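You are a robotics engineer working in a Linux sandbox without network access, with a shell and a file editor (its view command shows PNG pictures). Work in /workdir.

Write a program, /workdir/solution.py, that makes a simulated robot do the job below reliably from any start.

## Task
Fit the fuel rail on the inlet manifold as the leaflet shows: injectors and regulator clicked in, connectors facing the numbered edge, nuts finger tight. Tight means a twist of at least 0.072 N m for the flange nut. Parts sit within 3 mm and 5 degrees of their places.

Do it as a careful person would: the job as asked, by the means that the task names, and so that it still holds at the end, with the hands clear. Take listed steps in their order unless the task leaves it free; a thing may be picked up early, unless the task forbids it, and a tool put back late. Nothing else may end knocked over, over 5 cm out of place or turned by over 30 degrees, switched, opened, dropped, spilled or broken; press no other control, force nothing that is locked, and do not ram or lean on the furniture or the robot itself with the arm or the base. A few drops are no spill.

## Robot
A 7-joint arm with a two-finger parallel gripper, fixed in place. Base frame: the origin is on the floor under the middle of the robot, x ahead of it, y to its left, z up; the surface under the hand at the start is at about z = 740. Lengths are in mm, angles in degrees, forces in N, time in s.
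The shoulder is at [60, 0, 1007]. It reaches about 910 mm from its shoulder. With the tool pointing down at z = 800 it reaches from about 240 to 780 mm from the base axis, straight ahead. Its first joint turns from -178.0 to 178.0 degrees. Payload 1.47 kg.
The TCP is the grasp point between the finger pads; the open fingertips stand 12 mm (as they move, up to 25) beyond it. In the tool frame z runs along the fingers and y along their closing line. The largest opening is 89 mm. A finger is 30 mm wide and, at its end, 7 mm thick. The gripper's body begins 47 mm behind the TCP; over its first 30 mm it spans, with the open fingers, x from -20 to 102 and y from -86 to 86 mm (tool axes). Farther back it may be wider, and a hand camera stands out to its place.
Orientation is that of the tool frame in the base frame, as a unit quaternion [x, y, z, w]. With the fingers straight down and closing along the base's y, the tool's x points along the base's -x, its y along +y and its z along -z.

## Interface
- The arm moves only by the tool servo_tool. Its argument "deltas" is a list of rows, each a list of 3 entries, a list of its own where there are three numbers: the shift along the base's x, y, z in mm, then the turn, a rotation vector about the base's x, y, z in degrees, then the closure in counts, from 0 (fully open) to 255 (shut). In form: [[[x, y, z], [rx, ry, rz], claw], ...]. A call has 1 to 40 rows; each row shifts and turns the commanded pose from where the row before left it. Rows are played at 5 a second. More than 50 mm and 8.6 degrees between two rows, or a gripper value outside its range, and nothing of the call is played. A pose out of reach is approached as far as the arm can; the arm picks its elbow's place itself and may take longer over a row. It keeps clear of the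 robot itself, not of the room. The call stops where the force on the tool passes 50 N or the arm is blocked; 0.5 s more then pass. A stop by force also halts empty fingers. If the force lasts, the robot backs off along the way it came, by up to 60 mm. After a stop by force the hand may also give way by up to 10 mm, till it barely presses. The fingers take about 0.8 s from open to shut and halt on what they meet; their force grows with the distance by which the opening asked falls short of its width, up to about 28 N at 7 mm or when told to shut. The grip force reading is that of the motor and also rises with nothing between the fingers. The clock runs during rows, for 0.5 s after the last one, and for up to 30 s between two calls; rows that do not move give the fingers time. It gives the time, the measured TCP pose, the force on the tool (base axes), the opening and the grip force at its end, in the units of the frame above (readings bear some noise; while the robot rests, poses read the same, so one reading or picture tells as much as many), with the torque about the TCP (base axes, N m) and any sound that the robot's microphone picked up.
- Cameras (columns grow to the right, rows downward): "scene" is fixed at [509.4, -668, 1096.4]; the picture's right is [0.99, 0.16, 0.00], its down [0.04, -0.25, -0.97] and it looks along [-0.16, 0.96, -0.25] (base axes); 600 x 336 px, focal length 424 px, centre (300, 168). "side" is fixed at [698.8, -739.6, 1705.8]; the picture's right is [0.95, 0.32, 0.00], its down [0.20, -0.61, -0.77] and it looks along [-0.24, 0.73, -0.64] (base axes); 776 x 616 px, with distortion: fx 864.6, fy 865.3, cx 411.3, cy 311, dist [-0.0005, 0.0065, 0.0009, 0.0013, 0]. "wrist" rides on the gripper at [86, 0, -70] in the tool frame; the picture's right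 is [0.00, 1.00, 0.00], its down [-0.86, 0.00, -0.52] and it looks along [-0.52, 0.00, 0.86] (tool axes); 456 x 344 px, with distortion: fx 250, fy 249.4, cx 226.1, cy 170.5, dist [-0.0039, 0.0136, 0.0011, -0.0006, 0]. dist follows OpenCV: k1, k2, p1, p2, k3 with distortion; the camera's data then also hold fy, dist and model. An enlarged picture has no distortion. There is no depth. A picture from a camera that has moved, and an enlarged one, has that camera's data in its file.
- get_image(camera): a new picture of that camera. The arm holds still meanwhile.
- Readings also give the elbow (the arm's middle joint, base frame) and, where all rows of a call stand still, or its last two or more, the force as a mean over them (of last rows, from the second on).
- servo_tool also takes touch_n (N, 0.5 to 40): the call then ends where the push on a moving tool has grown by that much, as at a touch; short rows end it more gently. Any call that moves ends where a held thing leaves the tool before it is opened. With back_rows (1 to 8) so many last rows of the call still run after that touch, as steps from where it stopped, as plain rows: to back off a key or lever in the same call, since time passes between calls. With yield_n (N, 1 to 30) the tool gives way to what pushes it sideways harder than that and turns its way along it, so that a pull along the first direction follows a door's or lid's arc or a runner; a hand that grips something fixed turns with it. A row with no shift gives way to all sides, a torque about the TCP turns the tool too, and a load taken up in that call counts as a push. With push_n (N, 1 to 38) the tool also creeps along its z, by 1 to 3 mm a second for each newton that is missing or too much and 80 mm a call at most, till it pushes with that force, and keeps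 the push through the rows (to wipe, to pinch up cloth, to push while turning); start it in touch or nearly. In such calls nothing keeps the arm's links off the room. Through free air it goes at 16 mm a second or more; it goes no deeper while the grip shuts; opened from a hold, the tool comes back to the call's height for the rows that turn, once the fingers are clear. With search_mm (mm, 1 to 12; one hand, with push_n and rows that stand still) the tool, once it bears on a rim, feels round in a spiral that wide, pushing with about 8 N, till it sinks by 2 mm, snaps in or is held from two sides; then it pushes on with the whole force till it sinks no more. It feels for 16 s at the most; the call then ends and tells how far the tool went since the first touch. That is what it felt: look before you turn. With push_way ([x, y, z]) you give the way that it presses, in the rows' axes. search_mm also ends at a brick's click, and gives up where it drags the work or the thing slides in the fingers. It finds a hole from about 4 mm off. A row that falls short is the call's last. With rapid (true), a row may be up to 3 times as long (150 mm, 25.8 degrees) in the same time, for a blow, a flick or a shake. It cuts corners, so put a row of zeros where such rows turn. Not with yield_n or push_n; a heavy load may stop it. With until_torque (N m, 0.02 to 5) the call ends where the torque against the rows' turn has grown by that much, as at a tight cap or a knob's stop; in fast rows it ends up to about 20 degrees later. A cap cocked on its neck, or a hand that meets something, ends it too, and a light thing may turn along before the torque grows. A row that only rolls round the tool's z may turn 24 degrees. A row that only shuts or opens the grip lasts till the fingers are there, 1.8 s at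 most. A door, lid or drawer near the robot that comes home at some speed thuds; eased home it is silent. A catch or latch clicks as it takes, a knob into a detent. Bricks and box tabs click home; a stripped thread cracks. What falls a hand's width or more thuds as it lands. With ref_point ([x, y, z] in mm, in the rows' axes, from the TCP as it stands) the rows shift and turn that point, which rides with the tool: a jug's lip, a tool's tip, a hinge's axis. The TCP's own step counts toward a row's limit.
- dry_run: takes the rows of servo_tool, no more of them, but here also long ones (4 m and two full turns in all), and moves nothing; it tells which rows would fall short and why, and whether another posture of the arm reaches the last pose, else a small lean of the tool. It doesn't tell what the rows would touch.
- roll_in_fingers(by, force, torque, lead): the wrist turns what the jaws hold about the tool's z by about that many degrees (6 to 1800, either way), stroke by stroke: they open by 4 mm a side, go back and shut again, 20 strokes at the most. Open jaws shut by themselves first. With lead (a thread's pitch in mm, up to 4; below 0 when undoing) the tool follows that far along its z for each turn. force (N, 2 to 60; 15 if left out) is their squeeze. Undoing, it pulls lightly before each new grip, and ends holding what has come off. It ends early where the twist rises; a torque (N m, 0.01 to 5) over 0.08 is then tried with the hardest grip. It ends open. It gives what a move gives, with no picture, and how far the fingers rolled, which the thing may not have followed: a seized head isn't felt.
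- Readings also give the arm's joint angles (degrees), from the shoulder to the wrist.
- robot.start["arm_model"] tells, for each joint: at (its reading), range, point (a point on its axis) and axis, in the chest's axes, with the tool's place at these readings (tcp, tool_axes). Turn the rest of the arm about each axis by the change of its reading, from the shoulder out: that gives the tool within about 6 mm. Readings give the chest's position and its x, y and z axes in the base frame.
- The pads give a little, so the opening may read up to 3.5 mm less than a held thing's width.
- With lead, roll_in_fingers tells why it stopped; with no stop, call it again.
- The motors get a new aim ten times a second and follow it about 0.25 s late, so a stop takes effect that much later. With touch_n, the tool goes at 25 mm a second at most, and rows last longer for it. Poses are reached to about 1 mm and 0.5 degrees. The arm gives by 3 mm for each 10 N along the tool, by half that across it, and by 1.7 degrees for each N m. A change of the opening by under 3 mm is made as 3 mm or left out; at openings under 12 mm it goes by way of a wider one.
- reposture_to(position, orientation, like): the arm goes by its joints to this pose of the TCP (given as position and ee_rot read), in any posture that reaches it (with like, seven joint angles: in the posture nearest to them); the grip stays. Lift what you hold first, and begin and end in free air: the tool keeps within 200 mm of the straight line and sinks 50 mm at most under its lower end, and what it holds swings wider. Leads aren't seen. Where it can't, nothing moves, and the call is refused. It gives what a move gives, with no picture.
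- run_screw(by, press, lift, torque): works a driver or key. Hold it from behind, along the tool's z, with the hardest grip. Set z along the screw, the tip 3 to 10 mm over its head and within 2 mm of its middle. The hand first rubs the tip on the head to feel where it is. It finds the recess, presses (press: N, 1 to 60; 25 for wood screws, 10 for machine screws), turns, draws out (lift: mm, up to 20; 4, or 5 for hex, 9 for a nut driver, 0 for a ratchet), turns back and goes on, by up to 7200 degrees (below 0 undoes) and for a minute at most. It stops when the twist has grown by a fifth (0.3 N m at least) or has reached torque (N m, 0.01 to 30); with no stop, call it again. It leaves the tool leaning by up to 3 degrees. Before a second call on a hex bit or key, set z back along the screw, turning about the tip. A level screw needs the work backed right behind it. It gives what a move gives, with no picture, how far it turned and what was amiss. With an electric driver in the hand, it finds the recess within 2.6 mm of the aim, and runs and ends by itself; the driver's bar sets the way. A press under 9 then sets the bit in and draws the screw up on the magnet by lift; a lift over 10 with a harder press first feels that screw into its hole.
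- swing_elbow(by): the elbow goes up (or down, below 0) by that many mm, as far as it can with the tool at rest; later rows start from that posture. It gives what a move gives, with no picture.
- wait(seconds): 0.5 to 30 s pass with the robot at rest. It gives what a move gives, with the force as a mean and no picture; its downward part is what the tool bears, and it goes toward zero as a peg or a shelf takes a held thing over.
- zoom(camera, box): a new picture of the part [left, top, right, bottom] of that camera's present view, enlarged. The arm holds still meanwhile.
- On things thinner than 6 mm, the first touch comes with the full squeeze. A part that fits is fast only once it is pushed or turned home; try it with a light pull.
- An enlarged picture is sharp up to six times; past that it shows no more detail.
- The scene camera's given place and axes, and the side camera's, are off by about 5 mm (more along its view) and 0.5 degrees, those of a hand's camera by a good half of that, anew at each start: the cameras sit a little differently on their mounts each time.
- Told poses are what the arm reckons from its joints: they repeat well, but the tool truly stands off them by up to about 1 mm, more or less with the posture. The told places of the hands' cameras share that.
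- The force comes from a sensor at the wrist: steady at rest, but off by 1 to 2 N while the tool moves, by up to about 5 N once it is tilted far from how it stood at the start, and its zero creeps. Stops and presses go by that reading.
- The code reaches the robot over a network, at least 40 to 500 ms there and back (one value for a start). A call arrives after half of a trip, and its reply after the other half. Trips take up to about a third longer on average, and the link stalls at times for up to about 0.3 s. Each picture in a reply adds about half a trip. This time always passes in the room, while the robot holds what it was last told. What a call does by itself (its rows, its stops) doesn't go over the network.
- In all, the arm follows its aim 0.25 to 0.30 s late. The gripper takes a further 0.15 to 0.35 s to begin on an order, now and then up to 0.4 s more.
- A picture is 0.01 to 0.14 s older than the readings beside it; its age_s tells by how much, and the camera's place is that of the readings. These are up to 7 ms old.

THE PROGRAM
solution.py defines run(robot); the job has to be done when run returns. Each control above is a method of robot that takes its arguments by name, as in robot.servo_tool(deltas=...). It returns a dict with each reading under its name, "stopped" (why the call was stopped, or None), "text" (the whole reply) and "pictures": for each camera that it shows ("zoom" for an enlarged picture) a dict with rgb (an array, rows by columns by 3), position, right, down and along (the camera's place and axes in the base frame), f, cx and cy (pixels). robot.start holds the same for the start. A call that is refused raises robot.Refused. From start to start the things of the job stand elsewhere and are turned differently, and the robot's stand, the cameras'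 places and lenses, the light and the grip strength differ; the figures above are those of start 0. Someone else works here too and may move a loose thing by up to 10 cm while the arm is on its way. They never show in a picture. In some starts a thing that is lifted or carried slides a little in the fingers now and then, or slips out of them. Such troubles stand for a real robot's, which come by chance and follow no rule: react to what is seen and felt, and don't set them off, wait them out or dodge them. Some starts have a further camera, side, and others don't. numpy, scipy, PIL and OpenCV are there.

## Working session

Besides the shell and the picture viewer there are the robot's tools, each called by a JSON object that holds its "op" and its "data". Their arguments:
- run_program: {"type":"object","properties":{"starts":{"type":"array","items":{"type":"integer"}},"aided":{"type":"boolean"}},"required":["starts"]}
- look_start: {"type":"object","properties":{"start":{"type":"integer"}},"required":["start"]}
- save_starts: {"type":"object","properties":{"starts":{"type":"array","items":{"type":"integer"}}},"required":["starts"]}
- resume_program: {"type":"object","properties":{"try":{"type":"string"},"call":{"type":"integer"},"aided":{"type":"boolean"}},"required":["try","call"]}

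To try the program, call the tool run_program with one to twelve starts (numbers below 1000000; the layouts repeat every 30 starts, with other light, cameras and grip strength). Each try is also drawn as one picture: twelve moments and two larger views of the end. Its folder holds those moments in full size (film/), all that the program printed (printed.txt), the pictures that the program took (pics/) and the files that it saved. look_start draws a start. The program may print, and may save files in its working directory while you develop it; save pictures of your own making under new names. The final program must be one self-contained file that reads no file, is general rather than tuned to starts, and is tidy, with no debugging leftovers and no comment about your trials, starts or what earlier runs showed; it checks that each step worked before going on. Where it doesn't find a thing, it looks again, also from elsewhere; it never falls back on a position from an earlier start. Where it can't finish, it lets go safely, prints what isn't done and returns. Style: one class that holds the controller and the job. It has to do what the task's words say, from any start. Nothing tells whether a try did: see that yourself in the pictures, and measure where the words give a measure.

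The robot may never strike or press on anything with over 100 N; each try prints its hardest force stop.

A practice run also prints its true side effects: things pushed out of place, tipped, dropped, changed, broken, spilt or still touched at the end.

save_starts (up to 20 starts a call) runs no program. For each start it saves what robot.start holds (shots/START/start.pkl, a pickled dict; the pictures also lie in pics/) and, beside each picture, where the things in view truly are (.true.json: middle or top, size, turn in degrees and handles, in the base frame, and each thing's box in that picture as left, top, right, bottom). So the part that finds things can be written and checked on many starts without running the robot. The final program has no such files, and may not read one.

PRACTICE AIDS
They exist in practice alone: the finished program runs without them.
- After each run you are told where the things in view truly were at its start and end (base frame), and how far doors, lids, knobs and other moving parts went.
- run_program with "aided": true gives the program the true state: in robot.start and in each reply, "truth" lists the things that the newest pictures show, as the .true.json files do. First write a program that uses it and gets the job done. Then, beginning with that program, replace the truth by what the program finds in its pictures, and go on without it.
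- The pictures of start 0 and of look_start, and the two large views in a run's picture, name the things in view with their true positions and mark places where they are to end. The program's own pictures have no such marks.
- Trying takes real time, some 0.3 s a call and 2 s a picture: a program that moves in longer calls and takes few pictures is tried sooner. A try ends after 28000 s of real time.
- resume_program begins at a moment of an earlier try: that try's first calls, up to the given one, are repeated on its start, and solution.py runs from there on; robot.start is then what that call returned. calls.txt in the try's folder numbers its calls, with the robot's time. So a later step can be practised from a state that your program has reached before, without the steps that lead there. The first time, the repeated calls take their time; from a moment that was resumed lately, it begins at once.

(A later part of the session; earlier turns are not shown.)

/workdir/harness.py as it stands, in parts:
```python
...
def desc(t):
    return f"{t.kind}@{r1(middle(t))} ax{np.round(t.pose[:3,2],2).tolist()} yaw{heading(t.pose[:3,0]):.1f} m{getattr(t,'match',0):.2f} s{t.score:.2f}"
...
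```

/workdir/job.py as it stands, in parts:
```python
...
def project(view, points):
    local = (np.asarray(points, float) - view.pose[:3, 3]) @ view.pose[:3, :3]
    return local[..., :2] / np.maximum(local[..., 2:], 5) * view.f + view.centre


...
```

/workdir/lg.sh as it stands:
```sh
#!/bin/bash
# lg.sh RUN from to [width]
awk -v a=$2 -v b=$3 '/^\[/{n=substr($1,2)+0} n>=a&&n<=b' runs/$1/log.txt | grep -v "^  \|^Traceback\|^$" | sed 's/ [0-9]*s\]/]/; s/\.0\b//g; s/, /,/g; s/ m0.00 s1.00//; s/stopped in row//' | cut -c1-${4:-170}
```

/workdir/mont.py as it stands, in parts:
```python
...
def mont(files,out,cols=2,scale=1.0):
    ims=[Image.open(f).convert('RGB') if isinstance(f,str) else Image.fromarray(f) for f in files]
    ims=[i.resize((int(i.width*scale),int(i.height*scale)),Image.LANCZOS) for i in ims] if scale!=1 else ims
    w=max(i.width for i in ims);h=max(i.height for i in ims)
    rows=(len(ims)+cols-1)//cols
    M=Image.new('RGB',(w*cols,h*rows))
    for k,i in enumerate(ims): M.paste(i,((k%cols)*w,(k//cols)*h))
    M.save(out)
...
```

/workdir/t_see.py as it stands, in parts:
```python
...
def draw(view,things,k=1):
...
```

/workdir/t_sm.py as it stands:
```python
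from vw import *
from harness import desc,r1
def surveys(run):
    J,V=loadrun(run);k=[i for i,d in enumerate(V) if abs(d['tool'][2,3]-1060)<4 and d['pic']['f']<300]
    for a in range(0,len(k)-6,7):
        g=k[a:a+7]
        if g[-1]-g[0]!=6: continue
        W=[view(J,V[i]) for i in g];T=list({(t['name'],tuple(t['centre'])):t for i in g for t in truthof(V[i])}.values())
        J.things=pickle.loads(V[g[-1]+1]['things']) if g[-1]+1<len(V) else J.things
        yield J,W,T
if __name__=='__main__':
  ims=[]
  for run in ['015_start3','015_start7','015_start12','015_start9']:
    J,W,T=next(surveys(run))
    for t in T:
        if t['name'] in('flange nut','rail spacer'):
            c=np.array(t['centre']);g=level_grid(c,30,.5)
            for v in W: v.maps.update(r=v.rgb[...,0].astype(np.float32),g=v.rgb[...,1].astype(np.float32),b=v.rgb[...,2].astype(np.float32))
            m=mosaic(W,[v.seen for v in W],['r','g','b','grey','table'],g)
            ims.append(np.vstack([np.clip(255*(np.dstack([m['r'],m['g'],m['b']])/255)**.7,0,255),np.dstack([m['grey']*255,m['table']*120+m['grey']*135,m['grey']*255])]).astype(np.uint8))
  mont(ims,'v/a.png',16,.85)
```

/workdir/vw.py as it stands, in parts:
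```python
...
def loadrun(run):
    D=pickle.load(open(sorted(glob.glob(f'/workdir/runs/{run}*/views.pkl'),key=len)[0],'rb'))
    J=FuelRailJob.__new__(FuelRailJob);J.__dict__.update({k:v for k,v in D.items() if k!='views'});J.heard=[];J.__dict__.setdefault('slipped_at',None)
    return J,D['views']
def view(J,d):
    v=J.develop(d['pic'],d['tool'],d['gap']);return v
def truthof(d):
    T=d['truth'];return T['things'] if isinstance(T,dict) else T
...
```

{"op": "run_program", "data": {"starts": [60,61,62,63,64,65,66,67,68,69,70,71], "aided": true}}

```text
start 60: the program ran to its end; ended at 2746 s after 1048 calls; force stops 0; side effects: none; picture: runs/022_start60/film.png
truly, at the start (base frame, mm): fuel rail middle [358.0, 240.0, 762.0], turned -44.0 degrees; rail spacer middle [602.0, -80.0, 750.0], turned 108.0 degrees; rail spacer middle [595.0, 184.0, 750.0], turned 80.0 degrees; fuel injector middle [135.0, 405.0, 750.0], turned 24.0 degrees; fuel injector middle [214.0, 390.0, 750.0], turned 38.0 degrees; fuel injector middle [249.0, 525.0, 751.0], turned 129.0 degrees; fuel injector middle [106.0, 658.0, 750.0], turned -137.0 degrees; pressure regulator middle [499.0, 1.0, 761.0], turned 43.0 degrees; flange nut middle [205.0, 299.0, 745.0], turned -171.0 degrees; flange nut middle [526.0, 84.0, 745.0], turned -58.0 degrees; fuel rail leaflet middle [585.0, 484.0, 873.0], turned -42.0 degrees
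truly, at the end (base frame, mm): fuel rail middle [405.0, 354.0, 850.0], turned -45.0 degrees; rail spacer middle [358.0, 423.0, 843.0], turned 168.0 degrees; rail spacer middle [494.0, 287.0, 843.0], turned 170.0 degrees; fuel injector middle [296.0, 429.0, 806.0], turned -46.0 degrees; fuel injector middle [432.0, 293.0, 806.0], turned -45.0 degrees; fuel injector middle [500.0, 226.0, 806.0], turned -45.0 degrees; fuel injector middle [364.0, 361.0, 806.0], turned -45.0 degrees; pressure regulator middle [523.0, 214.0, 892.0], turned -155.0 degrees; flange nut middle [494.0, 288.0, 864.0], turned 33.0 degrees; flange nut middle [359.0, 424.0, 864.0], turned -26.0 degrees; fuel rail leaflet middle [585.0, 484.0, 873.0], turned -42.0 degrees; regulator block middle [701.0, 151.0, 751.0], turned -38.0 degrees
50 injector slipped.; 294 injector slipped.; 347 injector slipped.; 438 injector did not go into its place.; 442 stopped on way: stopped in row 5: held thing; 506 injector did not go into its place.; 679 nut slipped.; 767 nut slipped.; 883 regulator is not in its place.; 921 regulator slipped.; 959 regulator slipped.; 1048 All parts are fitted.; real 2528 calls 1048 pics 230 cpu 396

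start 61: the program ran to its end; ended at 2910 s after 1260 calls; force stops 0; side effects: none; picture: runs/022_start61/film.png
truly, at the start (base frame, mm): fuel rail middle [293.0, 283.0, 762.0], turned -41.0 degrees; rail spacer middle [588.0, 398.0, 750.0], turned 92.0 degrees; rail spacer middle [485.0, 94.0, 750.0], turned -135.0 degrees; fuel injector middle [45.0, 542.0, 750.0], turned -74.0 degrees; fuel injector middle [325.0, 334.0, 751.0], turned -92.0 degrees; fuel injector middle [316.0, 578.0, 757.0], turned 108.0 degrees; fuel injector middle [206.0, 240.0, 750.0], turned -113.0 degrees; pressure regulator middle [615.0, -67.0, 761.0], turned 55.0 degrees; flange nut middle [622.0, 32.0, 745.0], turned -56.0 degrees; flange nut middle [754.0, 13.0, 745.0], turned -99.0 degrees
truly, at the end (base frame, mm): fuel rail middle [293.0, 283.0, 762.0], turned -41.0 degrees; rail spacer middle [588.0, 398.0, 750.0], turned 92.0 degrees; rail spacer middle [485.0, 94.0, 750.0], turned -135.0 degrees; fuel injector middle [432.0, 293.0, 806.0], turned -45.0 degrees; fuel injector middle [364.0, 361.0, 806.0], turned -44.0 degrees; fuel injector middle [231.0, 592.0, 757.0], turned 99.0 degrees; fuel injector middle [296.0, 429.0, 806.0], turned -45.0 degrees; pressure regulator middle [615.0, -67.0, 761.0], turned 55.0 degrees; flange nut middle [622.0, 32.0, 745.0], turned -56.0 degrees; flange nut middle [754.0, 13.0, 745.0], turned -99.0 degrees; injector block middle [103.0, 489.0, 751.0], turned -49.0 degrees
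290 injector does not come to lie where it can b; 382 injector does not come to lie where it can b; 469 injector does not come to lie where it can b; 554 injector does not come to lie where it can b; 641 injector does not come to lie where it can b; 727 injector does not come to lie where it can b; 812 injector does not come to lie where it can b; 900 injector does not come to lie where it can b; 993 injector does not come to lie where it can b; 1081 injector does not come to lie where it can b; 1170 injector does not come to lie where it can b; 1255 injector does not come to lie where it can b; 1260 Not fitted: injector 4, spacer 1, spacer 2, ; real 2608 calls 1260 pics 244 cpu 616

start 62: the program ran to its end; ended at 1513 s after 534 calls; force stops 0; side effects: none; picture: runs/022_start62/film.png
truly, at the start (base frame, mm): fuel rail middle [394.0, 300.0, 762.0], turned 139.0 degrees; rail spacer middle [771.0, 265.0, 750.0], turned -14.0 degrees; rail spacer middle [853.0, 111.0, 750.0], turned -97.0 degrees; fuel injector middle [303.0, 721.0, 750.0], turned -140.0 degrees; fuel injector middle [375.0, 562.0, 750.0], turned -87.0 degrees; fuel injector middle [232.0, 286.0, 750.0], turned -98.0 degrees; fuel injector middle [168.0, 628.0, 750.0], turned -3.0 degrees; pressure regulator middle [661.0, 108.0, 761.0], turned -29.0 degrees; flange nut middle [709.0, -62.0, 745.0], turned 43.0 degrees; flange nut middle [371.0, 175.0, 745.0], turned 137.0 degrees
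truly, at the end (base frame, mm): fuel rail middle [475.0, 354.0, 850.0], turned -45.0 degrees; rail spacer middle [565.0, 287.0, 843.0], turned 80.0 degrees; rail spacer middle [429.0, 423.0, 843.0], turned -157.0 degrees; fuel injector middle [571.0, 226.0, 806.0], turned -45.0 degrees; fuel injector middle [435.0, 361.0, 806.0], turned -45.0 degrees; fuel injector middle [367.0, 429.0, 806.0], turned -45.0 degrees; fuel injector middle [503.0, 293.0, 806.0], turned -45.0 degrees; pressure regulator middle [594.0, 215.0, 892.0], turned -113.0 degrees; flange nut middle [429.0, 423.0, 864.0], turned 68.0 degrees; flange nut middle [565.0, 288.0, 864.0], turned 95.0 degrees; regulator block middle [764.0, 155.0, 751.0], turned -45.0 degrees
534 All parts are fitted.; real 1668 calls 534 pics 106 cpu 213

start 63: the program ran to its end; ended at 1902 s after 722 calls; force stops 0; side effects: none; picture: runs/022_start63/film.png
truly, at the start (base frame, mm): fuel rail middle [398.0, 122.0, 762.0], turned 100.0 degrees; rail spacer middle [531.0, -239.0, 750.0], turned -145.0 degrees; rail spacer middle [765.0, -118.0, 750.0], turned -178.0 degrees; fuel injector middle [604.0, 446.0, 750.0], turned 104.0 degrees; fuel injector middle [358.0, 483.0, 750.0], turned 67.0 degrees; fuel injector middle [398.0, 588.0, 750.0], turned 169.0 degrees; fuel injector middle [629.0, 493.0, 750.0], turned 118.0 degrees; pressure regulator middle [371.0, -151.0, 761.0], turned -47.0 degrees; flange nut middle [307.0, 41.0, 745.0], turned 21.0 degrees; flange nut middle [377.0, -215.0, 745.0], turned 62.0 degrees; fuel rail leaflet middle [781.0, 152.0, 873.0], turned -90.0 degrees; regulator block middle [600.0, -180.0, 751.0], turned -90.0 degrees
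truly, at the end (base frame, mm): fuel rail middle [536.0, 164.0, 850.0], turned -90.0 degrees; rail spacer middle [552.0, 54.0, 843.0], turned -144.0 degrees; rail spacer middle [552.0, 246.0, 843.0], turned 167.0 degrees; fuel injector middle [513.0, 198.0, 806.0], turned -90.0 degrees; fuel injector middle [513.0, 6.0, 806.0], turned -90.0 degrees; fuel injector middle [513.0, 102.0, 806.0], turned -90.0 degrees; fuel injector middle [513.0, 294.0, 806.0], turned -91.0 degrees; pressure regulator middle [521.0, -18.0, 892.0], turned 29.0 degrees; flange nut middle [553.0, 54.0, 864.0], turned -5.0 degrees; flange nut middle [553.0, 246.0, 864.0], turned 101.0 degrees; fuel rail leaflet middle [781.0, 152.0, 873.0], turned -90.0 degrees; regulator block middle [593.0, -182.0, 751.0], turned -94.0 degrees
50 fingers missed injector.; 285 injector did not go into its place.; 373 spacer slipped.; 604 regulator slipped.; 607 stopped on way: stopped in row 18: held thin; 648 regulator slipped.; 722 All parts are fitted.; real 1874 calls 722 pics 156 cpu 262

start 64: the program ran to its end; ended at 1929 s after 618 calls; force stops 0; side effects: none; picture: runs/022_start64/film.png
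truly, at the start (base frame, mm): fuel rail middle [441.0, 68.0, 762.0], turned -98.0 degrees; rail spacer middle [631.0, -160.0, 750.0], turned -164.0 degrees; rail spacer middle [479.0, -187.0, 750.0], turned -11.0 degrees; fuel injector middle [421.0, 468.0, 750.0], turned -122.0 degrees; fuel injector middle [378.0, 293.0, 750.0], turned -137.0 degrees; fuel injector middle [557.0, 511.0, 750.0], turned 130.0 degrees; fuel injector middle [641.0, 404.0, 750.0], turned 47.0 degrees; pressure regulator middle [334.0, -94.0, 761.0], turned -29.0 degrees; flange nut middle [577.0, -399.0, 745.0], turned 117.0 degrees; flange nut middle [781.0, -197.0, 745.0], turned 153.0 degrees
truly, at the end (base frame, mm): fuel rail middle [537.0, 64.0, 850.0], turned -90.0 degrees; rail spacer middle [552.0, 146.0, 843.0], turned 142.0 degrees; fuel injector middle [513.0, 98.0, 806.0], turned -89.0 degrees; fuel injector middle [513.0, 194.0, 806.0], turned -90.0 degrees; fuel injector middle [513.0, -94.0, 806.0], turned -90.0 degrees; fuel injector middle [513.0, 2.0, 806.0], turned -90.0 degrees; pressure regulator middle [522.0, -118.0, 892.0], turned -122.0 degrees; flange nut middle [553.0, 146.0, 864.0], turned 135.0 degrees; flange nut middle [553.0, -46.0, 864.0], turned -112.0 degrees; regulator block middle [598.0, -281.0, 751.0], turned -90.0 degrees
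311 stopped on way: stopped in row 3: held thing; 358 fingers met something beside part.; 618 All parts are fitted.; real 1997 calls 618 pics 140 cpu 347

start 65: the program ran to its end; ended at 1507 s after 507 calls; force stops 0; side effects: none; picture: runs/022_start65/film.png
truly, at the start (base frame, mm): fuel rail middle [369.0, 215.0, 762.0], turned 65.0 degrees; rail spacer middle [411.0, -204.0, 750.0], turned -88.0 degrees; rail spacer middle [474.0, -132.0, 750.0], turned 84.0 degrees; fuel injector middle [338.0, 527.0, 750.0], turned 174.0 degrees; fuel injector middle [313.0, 535.0, 750.0], turned -23.0 degrees; fuel injector middle [624.0, 555.0, 750.0], turned -60.0 degrees; fuel injector middle [294.0, 478.0, 750.0], turned 111.0 degrees; pressure regulator middle [645.0, -91.0, 761.0], turned 85.0 degrees; flange nut middle [684.0, -19.0, 745.0], turned -160.0 degrees; flange nut middle [760.0, -6.0, 745.0], turned 33.0 degrees
truly, at the end (base frame, mm): fuel rail middle [537.0, 164.0, 850.0], turned -90.0 degrees; rail spacer middle [552.0, 54.0, 843.0], turned -59.0 degrees; rail spacer middle [552.0, 246.0, 843.0], turned 115.0 degrees; fuel injector middle [513.0, 6.0, 806.0], turned -90.0 degrees; fuel injector middle [513.0, 102.0, 806.0], turned -90.0 degrees; fuel injector middle [513.0, 294.0, 806.0], turned -91.0 degrees; fuel injector middle [513.0, 198.0, 806.0], turned -89.0 degrees; pressure regulator middle [522.0, -18.0, 892.0], turned -87.0 degrees; flange nut middle [553.0, 54.0, 864.0], turned 179.0 degrees; flange nut middle [553.0, 246.0, 864.0], turned 36.0 degrees; regulator block middle [601.0, -180.0, 751.0], turned -90.0 degrees
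507 All parts are fitted.; real 1336 calls 507 pics 100 cpu 130

start 66: the program ran to its end; ended at 1680 s after 546 calls; force stops 0; side effects: none; picture: runs/022_start66/film.png
truly, at the start (base frame, mm): fuel rail middle [242.0, 329.0, 762.0], turned 138.0 degrees; rail spacer middle [572.0, 165.0, 750.0], turned 8.0 degrees; rail spacer middle [447.0, 263.0, 750.0], turned -102.0 degrees; fuel injector middle [287.0, 567.0, 750.0], turned -57.0 degrees; fuel injector middle [241.0, 670.0, 750.0], turned 24.0 degrees; fuel injector middle [259.0, 514.0, 755.0], turned 173.0 degrees; fuel injector middle [299.0, 391.0, 750.0], turned -42.0 degrees; pressure regulator middle [728.0, 269.0, 761.0], turned -77.0 degrees; flange nut middle [485.0, 134.0, 745.0], turned 132.0 degrees; flange nut middle [446.0, 86.0, 745.0], turned -155.0 degrees
truly, at the end (base frame, mm): fuel rail middle [440.0, 389.0, 850.0], turned -45.0 degrees; rail spacer middle [394.0, 458.0, 843.0], turned -21.0 degrees; rail spacer middle [530.0, 323.0, 843.0], turned -73.0 degrees; fuel injector middle [468.0, 329.0, 806.0], turned -45.0 degrees; fuel injector middle [535.0, 261.0, 806.0], turned -44.0 degrees; fuel injector middle [332.0, 465.0, 806.0], turned -46.0 degrees; fuel injector middle [400.0, 397.0, 806.0], turned -45.0 degrees; pressure regulator middle [559.0, 250.0, 892.0], turned 105.0 degrees; flange nut middle [394.0, 459.0, 864.0], turned 141.0 degrees; flange nut middle [530.0, 323.0, 864.0], turned -143.0 degrees; regulator block middle [721.0, 185.0, 751.0], turned -48.0 degrees
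317 fingers missed spacer.; 546 All parts are fitted.; real 1548 calls 546 pics 112 cpu 168

start 67: the program ran to its end; ended at 1507 s after 522 calls; force stops 0; side effects: none; picture: runs/022_start67/film.png
truly, at the start (base frame, mm): fuel rail middle [457.0, -62.0, 762.0], turned -100.0 degrees; rail spacer middle [672.0, -292.0, 750.0], turned 34.0 degrees; rail spacer middle [668.0, -240.0, 750.0], turned -82.0 degrees; fuel injector middle [622.0, 238.0, 750.0], turned 57.0 degrees; fuel injector middle [363.0, 204.0, 750.0], turned 89.0 degrees; fuel injector middle [386.0, 352.0, 750.0], turned -111.0 degrees; fuel injector middle [635.0, 185.0, 750.0], turned 16.0 degrees; pressure regulator middle [476.0, -325.0, 761.0], turned 28.0 degrees; flange nut middle [435.0, -331.0, 745.0], turned -166.0 degrees; flange nut middle [551.0, -453.0, 745.0], turned -37.0 degrees; injector block middle [500.0, 290.0, 751.0], turned -90.0 degrees
truly, at the end (base frame, mm): fuel rail middle [537.0, -36.0, 850.0], turned -90.0 degrees; rail spacer middle [552.0, 46.0, 843.0], turned 64.0 degrees; rail spacer middle [552.0, -146.0, 843.0], turned -85.0 degrees; fuel injector middle [513.0, -98.0, 806.0], turned -89.0 degrees; fuel injector middle [513.0, -2.0, 806.0], turned -91.0 degrees; fuel injector middle [513.0, 94.0, 806.0], turned -90.0 degrees; fuel injector middle [513.0, -194.0, 806.0], turned -90.0 degrees; pressure regulator middle [522.0, -218.0, 892.0], turned -135.0 degrees; flange nut middle [553.0, -146.0, 864.0], turned 180.0 degrees; flange nut middle [553.0, 46.0, 864.0], turned 4.0 degrees; regulator block middle [600.0, -379.0, 751.0], turned -90.0 degrees
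522 All parts are fitted.; real 1433 calls 522 pics 102 cpu 158

start 68: the program ran to its end; ended at 2814 s after 906 calls; force stops 3, the hardest at 50 N; side effects: none; picture: runs/022_start68/film.png
truly, at the start (base frame, mm): fuel rail middle [441.0, -186.0, 762.0], turned -90.0 degrees; rail spacer middle [519.0, -101.0, 750.0], turned 152.0 degrees; rail spacer middle [701.0, -408.0, 750.0], turned -61.0 degrees; fuel injector middle [668.0, 119.0, 750.0], turned -49.0 degrees; fuel injector middle [506.0, -26.0, 750.0], turned -3.0 degrees; fuel injector middle [348.0, -15.0, 750.0], turned 144.0 degrees; fuel injector middle [685.0, 200.0, 750.0], turned 47.0 degrees; pressure regulator middle [499.0, -625.0, 761.0], turned 121.0 degrees; flange nut middle [545.0, -491.0, 745.0], turned 64.0 degrees; flange nut middle [379.0, -364.0, 745.0], turned -172.0 degrees; injector block middle [550.0, 140.0, 751.0], turned -90.0 degrees
truly, at the end (base frame, mm): fuel rail middle [441.0, -186.0, 762.0], turned -90.0 degrees; rail spacer middle [604.0, -104.0, 843.0], turned -128.0 degrees; rail spacer middle [701.0, -408.0, 750.0], turned -61.0 degrees; fuel injector middle [563.0, -152.0, 806.0], turned -88.0 degrees; fuel injector middle [563.0, -344.0, 806.0], turned -89.0 degrees; fuel injector middle [563.0, -56.0, 806.0], turned -89.0 degrees; fuel injector middle [563.0, -248.0, 806.0], turned -89.0 degrees; pressure regulator middle [499.0, -625.0, 761.0], turned 121.0 degrees; flange nut middle [545.0, -491.0, 745.0], turned 64.0 degrees; flange nut middle [379.0, -364.0, 745.0], turned -172.0 degrees
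276 spacer slipped.; 349 fingers met something beside part.; 399 fingers met something beside part.; 446 fingers met something beside part.; 500 stopped on way: stopped in row 23: force on ; 549 fingers met something beside part.; 600 fingers met something beside part.; 642 fingers met something beside part.; 699 fingers met something beside part.; 757 fingers met something beside part.; 797 stopped on way: stopped in row 21: force on ; 853 fingers met something beside part.; 901 stopped on way: stopped in row 23: force on ; 906 Not fitted: spacer 2, rail, nut 1, nut 2, re; real 3286 calls 906 pics 263 cpu 1407

start 69: the program ran to its end; ended at 1542 s after 542 calls; force stops 0; side effects: none; picture: runs/022_start69/film.png
truly, at the start (base frame, mm): fuel rail middle [366.0, 308.0, 762.0], turned 127.0 degrees; rail spacer middle [311.0, 225.0, 750.0], turned -178.0 degrees; rail spacer middle [632.0, 330.0, 750.0], turned -152.0 degrees; fuel injector middle [153.0, 510.0, 750.0], turned 73.0 degrees; fuel injector middle [212.0, 724.0, 750.0], turned 93.0 degrees; fuel injector middle [85.0, 526.0, 750.0], turned -161.0 degrees; pressure regulator middle [526.0, 86.0, 761.0], turned 172.0 degrees; flange nut middle [627.0, 135.0, 745.0], turned 90.0 degrees; flange nut middle [653.0, 80.0, 745.0], turned -163.0 degrees; injector block middle [143.0, 608.0, 751.0], turned -47.0 degrees
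truly, at the end (base frame, mm): fuel rail middle [405.0, 425.0, 850.0], turned -45.0 degrees; rail spacer middle [358.0, 494.0, 843.0], turned -178.0 degrees; rail spacer middle [494.0, 358.0, 843.0], turned -128.0 degrees; fuel injector middle [432.0, 364.0, 806.0], turned -45.0 degrees; fuel injector middle [364.0, 432.0, 806.0], turned -44.0 degrees; fuel injector middle [500.0, 296.0, 806.0], turned -44.0 degrees; fuel injector middle [296.0, 500.0, 806.0], turned -45.0 degrees; pressure regulator middle [523.0, 285.0, 892.0], turned 133.0 degrees; flange nut middle [494.0, 358.0, 864.0], turned 114.0 degrees; flange nut middle [359.0, 494.0, 864.0], turned 172.0 degrees; regulator block middle [693.0, 226.0, 751.0], turned -45.0 degrees
542 All parts are fitted.; real 1539 calls 542 pics 106 cpu 174

start 70: the program ran to its end; ended at 1149 s after 555 calls; force stops 0; side effects: none; picture: runs/022_start70/film.png
truly, at the start (base frame, mm): fuel rail middle [357.0, -170.0, 762.0], turned 113.0 degrees; rail spacer middle [334.0, -507.0, 750.0], turned 83.0 degrees; rail spacer middle [523.0, -384.0, 750.0], turned -35.0 degrees; fuel injector middle [391.0, 291.0, 750.0], turned -148.0 degrees; fuel injector middle [331.0, 181.0, 750.0], turned 177.0 degrees; fuel injector middle [478.0, 132.0, 750.0], turned 58.0 degrees; fuel injector middle [580.0, 214.0, 750.0], turned -18.0 degrees; pressure regulator middle [707.0, -297.0, 761.0], turned -10.0 degrees; flange nut middle [392.0, -461.0, 745.0], turned 164.0 degrees; flange nut middle [741.0, -337.0, 745.0], turned -28.0 degrees; injector block middle [448.0, 206.0, 751.0], turned -88.0 degrees
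truly, at the end (base frame, mm): fuel rail middle [357.0, -170.0, 762.0], turned 113.0 degrees; rail spacer middle [334.0, -507.0, 750.0], turned 83.0 degrees; rail spacer middle [523.0, -384.0, 750.0], turned -35.0 degrees; fuel injector middle [463.0, -6.0, 806.0], turned -89.0 degrees; fuel injector middle [463.0, -198.0, 806.0], turned -89.0 degrees; fuel injector middle [478.0, 132.0, 750.0], turned 59.0 degrees; fuel injector middle [463.0, -102.0, 806.0], turned -90.0 degrees; pressure regulator middle [707.0, -297.0, 761.0], turned -10.0 degrees; flange nut middle [392.0, -461.0, 745.0], turned 164.0 degrees; flange nut middle [741.0, -337.0, 745.0], turned -28.0 degrees; injector block middle [450.0, 206.0, 751.0], turned -87.0 degrees; fuel rail leaflet middle [766.0, -34.0, 873.0], turned -84.0 degrees
183 no injector can be taken.; 216 no injector can be taken.; 246 no injector can be taken.; 281 no injector can be taken.; 315 no injector can be taken.; 349 no injector can be taken.; 382 no injector can be taken.; 414 no injector can be taken.; 448 no injector can be taken.; 484 no injector can be taken.; 518 no injector can be taken.; 549 no injector can be taken.; 555 Not fitted: injector 4, spacer 1, spacer 2, ; real 1357 calls 555 pics 182 cpu 253

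start 71: the program ran to its end; ended at 2503 s after 1160 calls; force stops 0; side effects: none; picture: runs/022_start71/film.png
truly, at the start (base frame, mm): fuel rail middle [399.0, 187.0, 762.0], turned -50.0 degrees; rail spacer middle [862.0, -69.0, 750.0], turned -118.0 degrees; rail spacer middle [654.0, -49.0, 750.0], turned 23.0 degrees; fuel injector middle [370.0, 359.0, 751.0], turned -137.0 degrees; fuel injector middle [203.0, 353.0, 750.0], turned -118.0 degrees; fuel injector middle [337.0, 497.0, 750.0], turned -23.0 degrees; fuel injector middle [472.0, 506.0, 753.0], turned 78.0 degrees; pressure regulator middle [716.0, 2.0, 761.0], turned -8.0 degrees; flange nut middle [572.0, 164.0, 745.0], turned -135.0 degrees; flange nut middle [601.0, 86.0, 745.0], turned -114.0 degrees; injector block middle [279.0, 556.0, 751.0], turned -33.0 degrees
truly, at the end (base frame, mm): fuel rail middle [546.0, 283.0, 850.0], turned -45.0 degrees; rail spacer middle [636.0, 217.0, 843.0], turned -174.0 degrees; rail spacer middle [500.0, 353.0, 843.0], turned 52.0 degrees; fuel injector middle [506.0, 291.0, 806.0], turned -45.0 degrees; fuel injector middle [438.0, 359.0, 806.0], turned -45.0 degrees; fuel injector middle [641.0, 155.0, 806.0], turned -45.0 degrees; fuel injector middle [574.0, 223.0, 806.0], turned -45.0 degrees; pressure regulator middle [716.0, 2.0, 761.0], turned -8.0 degrees; flange nut middle [572.0, 164.0, 745.0], turned -135.0 degrees; flange nut middle [500.0, 353.0, 864.0], turned -112.0 degrees; injector block middle [277.0, 557.0, 751.0], turned -33.0 degrees
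421 no nut can be taken.; 467 no nut can be taken.; 522 no nut can be taken.; 588 no nut can be taken.; 655 no nut can be taken.; 722 no nut can be taken.; 794 no nut can be taken.; 866 no nut can be taken.; 939 no nut can be taken.; 1012 no nut can be taken.; 1087 no nut can be taken.; 1155 no nut can be taken.; 1160 Not fitted: nut 2, regulator.; real 2291 calls 1160 pics 356 cpu 505
```

```bash
cd /workdir; ./lg.sh 022_start61 0 40 150|head -4; ./lg.sh 022_start61 200 390 150 | grep -v find_ring; echo; ./lg.sh 022_start70 0 35 150|head -4; ./lg.sh 022_start70 165 250 150; echo;  ./lg.sh 022_start71 0 35 150|head -4; ./lg.sh 022_start71 395 470 150
```

```text
[11] find_manifold manifold@[434.4,368.8,806.7] ax[-0,0,1] yaw-45.1 m0.59 s0.64
[23] calibrate ([2,-0.5,-3.4],[0.05,0.29,-0.21],[404.5,333.5,740],-45.1)
[39] survey inj2 reg3 rai1 reg4 inj1 inj0 inj1 inj2 nut0 nut3 spa1 spa1(12) spa472(21) spa321(27)
[39] >> fit_injector [-144.8,0,45]
[205] standing injector@[149.1,490.7,782.9] ax[-0,0,1] yaw74.1 m0.00 s0.87 T[-0.5,-0.6,0.1] y75 t0
[211] take injector gap 21.1 w 21 cost 4.2 z [0,-0,-1] err [-0,-0.5,0.2]
[214]   ins [-0.  -0.4  8.6] [-0.3  0.  -0.2] [-0.4,0,0.1]
[215]   ins [-0.9 -0.2  0.2] [-0.1 -0.1 -0. ] [0.3,0.5,5.3]
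[216]    !  snap [] [437.5,298.6,818.7] F [-3.3,-2.1,21.1] gap 21.1
[216]   press True [ 0.  -0.5 -1.1] [ 0.2 -0.3  0. ] [-3.3,-2.1,21.1] [-0.1,0.13,0.01]
[218]   pull True [0. 0. 0.] [0.1,0.3,0.2]
[225] standing injector@[438.7,299.7,805.9] ax[-0,0,1] yaw-44.8 m0.00 s0.85 T[-1.3,-1.3,0.1] y-45 t0
[225]   off [0.2 0.4 0. ] -0.3
[225] >> fit_injector [144.8,0,45]
[234] examine True injector@[231.7,595.9,750.5] ax[-0.95,-0.31,-0] yaw107.8 m0.00 s0.88 T[-0.9,-1,0.1] y108 t90
[234]   plan 87 True
[239] take injector gap 66.8 w 67 cost 11.2 z [0,0,-1] err [-0.7,-0,-0.2]
[244] put_down [-0.6,0.3,-0.3]
[249] examine True injector@[230.5,597.2,750.5] ax[-0.95,-0.31,-0] yaw107.8 m0.00 s0.87 T[-0.8,-1.3,0.1] y108 t90
[249]   plan 117 True
[254] take injector gap 66.8 w 67 cost 11.2 z [0,0,-1] err [0.4,0.4,-0.3]
[259] put_down [0.4,-0.6,0.2]
[264] examine True injector@[231.5,596.3,750.5] ax[-0.95,-0.3,-0] yaw107.3 m0.00 s0.88 T[-0.7,-1.4,0.1] y107 t90
[264]   plan 147.1 True
[269] take injector gap 66.8 w 67 cost 11.2 z [0,0,-1] err [0,0.6,0.5]
[274] put_down [0.2,0.2,-0.2]
[279] examine True injector@[231.4,596.8,750.5] ax[-0.96,-0.29,-0] yaw107.1 m0.00 s0.87 T[-0.6,-0.9,0.1] y107 t90
[279]   plan 177.1 True
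[285] take injector gap 66.8 w 67 cost 11.2 z [0,0,-1] err [0.5,-0.1,0.1]
[290] put_down [0.3,0.2,0.2]
[290] Trying again: the injector does not come to lie where it can be taken.
[310] survey inj2 reg3 rai1 reg4 inj1 nut3 spa1 nut0 spa3(10) spa321(23) spa722(25) spa297(26)
[310] >> fit_injector [144.8,0,45]
[320] examine True injector@[231.2,596.8,750.5] ax[-0.96,-0.29,-0] yaw106.9 m0.70 s0.89 T[-0.5,-0.6,0.2] y107 t90
[320]   plan 57.2 True
[326] take injector gap 66.8 w 67 cost 11.2 z [0,0,-1] err [0.5,0.3,-0.3]
[331] put_down [0.2,0.1,0]
[338] examine True injector@[231.4,596.5,750.5] ax[-0.96,-0.29,-0] yaw106.8 m0.00 s0.87 T[-0.6,-1.5,0.1] y107 t90
[338]   plan 87.2 True
[343] take injector gap 66.8 w 67 cost 11.2 z [0,0,-1] err [0.7,-0.6,0.8]
[348] put_down [-0.5,0.8,0.1]
[355] examine True injector@[230.8,596.2,750.5] ax[-0.96,-0.29,-0] yaw106.6 m0.00 s0.86 T[-0.9,-1.2,0.1] y107 t90
[355]   plan 117.2 True
[360] take injector gap 66.8 w 67 cost 11.2 z [0,0,-1] err [0,-0.5,0.3]
[365] put_down [0.8,0.5,-0.2]
[372] examine True injector@[232.1,597.4,750.5] ax[-0.96,-0.27,-0] yaw105.9 m0.00 s0.85 T[-1.2,-1.5,0] y106 t90
[372]   plan 147.3 True
[377] take injector gap 66.8 w 67 cost 11.2 z [0,0,-1] err [-0,0.2,-0]
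[382] put_down [0.2,0.3,-0]
[382] Trying again: the injector does not come to lie where it can be taken.

[5] find_manifold manifold@[517,-149.2,806.8] ax[-0,0,1] yaw-89.8 m0.65 s0.73
[17] calibrate ([-1.4,-0.8,1.3],[-0.01,0.11,0.16],[471.6,-149,740.1],-90)
[34] survey inj2 reg2 rai2 reg1 inj1 inj2 inj2 inj1 nut1 spa1 nut1 spa1(12) spa328(27) nut232(31)
[34] >> fit_injector [-144.8,0,45]
[172] standing injector@[471.7,-197.2,806] ax[-0,0,1] yaw-89.3 m0.00 s0.84 T[-1.1,-0.7,0] y-89 t0
[172]   off [-0.  -0.3  0. ] -0.7
[172] >> fit_injector [144.8,0,45]
[174] find_ring [-0.1,0.3,0]
[176]    posture [-97.1,-12.6,137.9,129.6,-8.6,44.9,109.2] [41.6,9.6,-0.1,129,-19.9,46.9,117.7]
[179]    posture [-100,-6.3,131.6,140,-15.2,40.5,116.7] [31.6,4.3,-0.1,139.7,-22.1,41.8,121.8]
[182]    posture [-120.9,-18.8,149.3,123.5,-7.5,43.6,108.1] [29.5,16.5,-0.2,122.9,-20.7,45.7,117.6]
[183] examine True injector@[473.3,125.7,750.5] ax[0.85,-0.52,-0] yaw58.3 m0.85 s0.90 T[0.7,-0.2,-0.1] y59 t90
[183] Trying again: no injector can be taken.
[189]    posture [-148.1,1.6,176.4,115.6,-0.8,35.3,0.8] [28.2,-1.6,-0,115.6,-0.7,35.2,0.7]
[203] survey inj2 reg2 rai1 reg1 inj1 spa2 spa222 nut0 spa2(10) spa199(26) spa329(28) spa77(33)
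[203] >> fit_injector [144.8,0,45]
[205] find_ring [0.4,0.4,0]
[211] examine True injector@[474.3,126.7,750.5] ax[0.85,-0.53,0] yaw58.3 m0.77 s0.88 T[-0.3,-1.2,-0.3] y59 t90
[216] examine True injector@[473.9,126.5,750.5] ax[0.85,-0.52,0] yaw58.4 m0.77 s0.92 T[0.1,-1,-0.2] y59 t90
[216] Trying again: no injector can be taken.
[236] survey inj2 reg2 rai1 reg1 inj1 spa3 nut2 spa2 nut3 spa265(29) spa276(31) spa293(33) spa176(35)
[236] >> fit_injector [144.8,0,45]
[239] find_ring [0.6,0.4,0]
[246] examine True injector@[474.3,126.9,750.5] ax[0.85,-0.53,0] yaw58.2 m0.81 s0.86 T[-0.3,-1.4,-0.2] y59 t90
[246] Trying again: no injector can be taken.

[3] find_manifold manifold@[579.8,296.3,806.7] ax[0,-0,1] yaw-44.9 m0.53 s0.62
[15] calibrate ([-0.4,2.1,-4.2],[-0.08,-0.08,0.11],[545.3,262.9,739.9],-45)
[32] survey inj1 reg2 rai3 reg1 inj1 inj1 inj1 inj1 spa5 spa2 nut3(9) nut2(15) spa324(24) nut458(28)
[32] >> fit_injector [-144.8,0,45]
[395]    !  2: the torque grew by the amount asked; the c None [] [499.6,353.5,883.9] F [0.5,0.9,0.2] gap 13.2
[395]   tight  2: the torque grew by the amount asked; the commanded pose is now the measured one 13.2 [-0.04,0.08,0.09]
[402]   nut 0 0.73 [-0.4 -0.2  1.8]
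[402] >> fit_nut [96.5,32.2,133.5]
[407]   nut 0.86 0.13 [ 2.7 -0.9  4.5]
[409] find_ring [-0.9,0.4,0]
[415] examine False nut@[149.3,339.4,745] ax[0,0,1] yaw0 T[350.7,13.6,119] y-112 t0
[421] examine True nut@[571.8,164.5,745] ax[0,0,1] yaw0 T[0.2,-0.5,0] y-135 t0
[421] Trying again: no nut can be taken.
[440] survey inj2 reg2 reg1 nut2(9) spa130(29) spa267(30) spa266(30)
[440] >> fit_nut [96.5,32.2,133.5]
[445]   nut 0.84 0.13 [ 2.6 -0.9  4.1]
[447] find_ring [-1.2,0.3,0]
[452] examine True nut@[571.3,165,745] ax[0,0,1] yaw0 T[0.7,-1,0] y-135 t0
[457] examine False spacer@[458.3,475.9,750] ax[0,0,1] yaw0 T[41.7,-122.9,93] y52 t0
[462] examine False spacer@[290.3,187.9,750] ax[0,0,1] yaw0 T[209.7,165.1,93] y52 t0
[467] examine False spacer@[329.3,148.9,750] ax[0,0,1] yaw0 T[170.7,204.1,93] y52 t0
[467] Trying again: no nut can be taken.
```

```bash
cd /workdir; ./lg.sh 022_start68 255 510 160 | grep -v find_ring
```

```text
[256] standing injector@[571.6,-344.6,806] ax[0,-0,1] yaw-89.3 m0.00 s0.86 T[-1,0.6,0] y-89 t0
[256]   off [ 0.2 -0.1  0. ] -0.7
[256] >> fit_spacer [-96.5,32.2,133.5]
[261] spacer_on False
[268] examine True spacer@[518.6,-101,750] ax[0,0,1] yaw0 T[0.4,0,0] y152 t0
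[268]   plan 22.4 False
[274] take spacer gap 17.6 w 19 cost 20.8 z [0,0,-1] err [0.2,0,0.5]
[276]    !  21: the held thing left the tool; the command thud [] [513.6,-91.1,884.8] F [0,0.2,0.9] gap 0
[276] Trying again: the spacer slipped.
[296] survey inj1 reg2 rai2 reg4 spa3 nut2 nut1 spa3(5) spa107(24) nut346(27) spa177(27)
[296] >> fit_spacer [-96.5,32.2,133.5]
[301] spacer_on False
[308] examine True spacer@[515.8,-91.5,750] ax[0,0,1] yaw0 T[-0.8,0.5,0] y-98 t0
[308]   plan 16.2 False
[313] take spacer gap 17.6 w 19 cost 14.7 z [0,0,-1] err [-0.6,-0.1,-0.4]
[316]   ins [ 0.6  0.1 -1.2] [ 0.1 -0.   0.1] [0.1,-0.1,1.8]
[323] spacer_on True
[323] >> fit_spacer [96.5,32.2,133.5]
[328] spacer_on False
[335] examine False spacer@[547.4,11.4,750] ax[0,0,1] yaw0 T[56.6,-115.4,93] y-128 t0
[340] examine False spacer@[659.9,11.4,750] ax[0,0,1] yaw0 T[-55.9,-115.4,93] y-128 t0
[345] examine True spacer@[700.5,-408.6,750] ax[0,0,1] yaw0 T[0.5,0.6,0] y-61 t0
[345]   plan 60.7 True
[349] Trying again: the fingers met something beside the part.
[370] survey inj1 reg2 rai2 reg4 spa4 nut2 nut3 spa270(22) spa269(26) spa55(31)
[370] >> fit_spacer [96.5,32.2,133.5]
[377] spacer_on False
[385] examine False spacer@[337.4,-63.6,750] ax[0,0,1] yaw0 T[266.6,-40.4,93] y-128 t0
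[390] examine False spacer@[337.4,-143.1,750] ax[0,0,1] yaw0 T[266.6,39.1,93] y-128 t0
[395] examine True spacer@[700.7,-408.4,750] ax[0,0,1] yaw0 T[0.3,0.4,0] y-61 t0
[395]   plan 61.4 True
[399] Trying again: the fingers met something beside the part.
[419] survey inj1 reg1 rai1 reg4 spa3 nut1 nut2 spa462(34) spa265(35) spa61(35) spa273(36)
[419] >> fit_spacer [96.5,32.2,133.5]
[424] spacer_on False
[431] examine False spacer@[338.9,-92.1,750] ax[0,0,1] yaw0 T[265.1,-11.9,93] y-128 t0
[436] examine False spacer@[338.9,-39.6,750] ax[0,0,1] yaw0 T[265.1,-64.4,93] y-128 t0
[441] examine True spacer@[700.6,-408.5,750] ax[0,0,1] yaw0 T[0.4,0.5,0] y-61 t0
[441]   plan 62.8 True
[446] Trying again: the fingers met something beside the part.
[465] survey inj0 reg1 rai2 reg5 spa5 nut3 nut2 spa328(26) spa154(34) spa435(34) spa273(36) spa300(36)
[465] >> fit_spacer [96.5,32.2,133.5]
[470] spacer_on False
[478] examine False spacer@[338.9,89.4,750] ax[0,0,1] yaw0 T[265.1,-193.4,93] y-128 t0
[483] examine False spacer@[335.9,-153.6,750] ax[0,0,1] yaw0 T[268.1,49.6,93] y-128 t0
[488] examine False spacer@[338.9,36.9,750] ax[0,0,1] yaw0 T[265.1,-140.9,93] y-128 t0
[493] examine False spacer@[547.4,-410.1,750] ax[0,0,1] yaw0 T[153.6,2.1,0] y-61 t0
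[498] examine True spacer@[700.7,-408.4,750] ax[0,0,1] yaw0 T[0.3,0.4,0] y-61 t0
[498]   plan 66 True
[500]    !  23: the force on the tool passed its limit at None [] [691.2,-412.5,852.4] F [-0.2,-0.6,0.7] gap 26.5
[500] Trying again: stopped on the way:  23: the force on the tool passed its limit at 50 N (the readings are from after the stop); the commanded pose is now th
```

```bash
cd /workdir; cat > t_a.py <<'E'
from t_pl import *
ims=[]
for run,n,c in (('022_start61',310,(231,596)),('022_start70',203,(478,132)),('022_start71',440,(572,164)),('022_start68',370,(701,-408))):
    J,V=loadrun(run);k=max(i for i,d in enumerate(V) if d['n']<=n);J.things=pickle.loads(V[k+1]['things'])
    c=np.array([*c,750.]);W=[view(J,d) for d in V[k-6:k+1]]
    v=max(W,key=lambda v:-norm(project(v,c)-v.centre))
    ims.append(draw(v,J.things,1.5))
    print(run,[desc(t) for t in J.things if t.kind=='leaflet'],[(t['centre'],t['yaw']) for d in V[k-6:k+1] for t in truthof(d) if 'leaf' in t['name']][:1])
mont(ims,'v/a.png',2,1)
E
python3 t_a.py
```

```text
022_start61 ['leaflet@[676.7, 524.8, 871.7] ax[-0.0, 0.0, 1.0] yaw-43.9 m0.00 s0.85'] [([674.0, 523.0, 873.0], -44.0)]
022_start70 ['leaflet@[766.1, -34.8, 871.9] ax[0.0, 0.0, 1.0] yaw-84.5 m0.00 s0.58'] [([766.0, -34.0, 873.0], -84.0)]
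022_start71 ['leaflet@[836.4, 426.0, 871.6] ax[0.0, -0.0, 1.0] yaw-51.2 m0.00 s0.89'] [([835.0, 423.0, 873.0], -51.0)]
022_start68 ['leaflet@[892.7, -127.3, 871.8] ax[0.0, 0.0, 1.0] yaw-97.0 m0.00 s0.68'] [([891.0, -126.0, 873.0], -97.0)]
```

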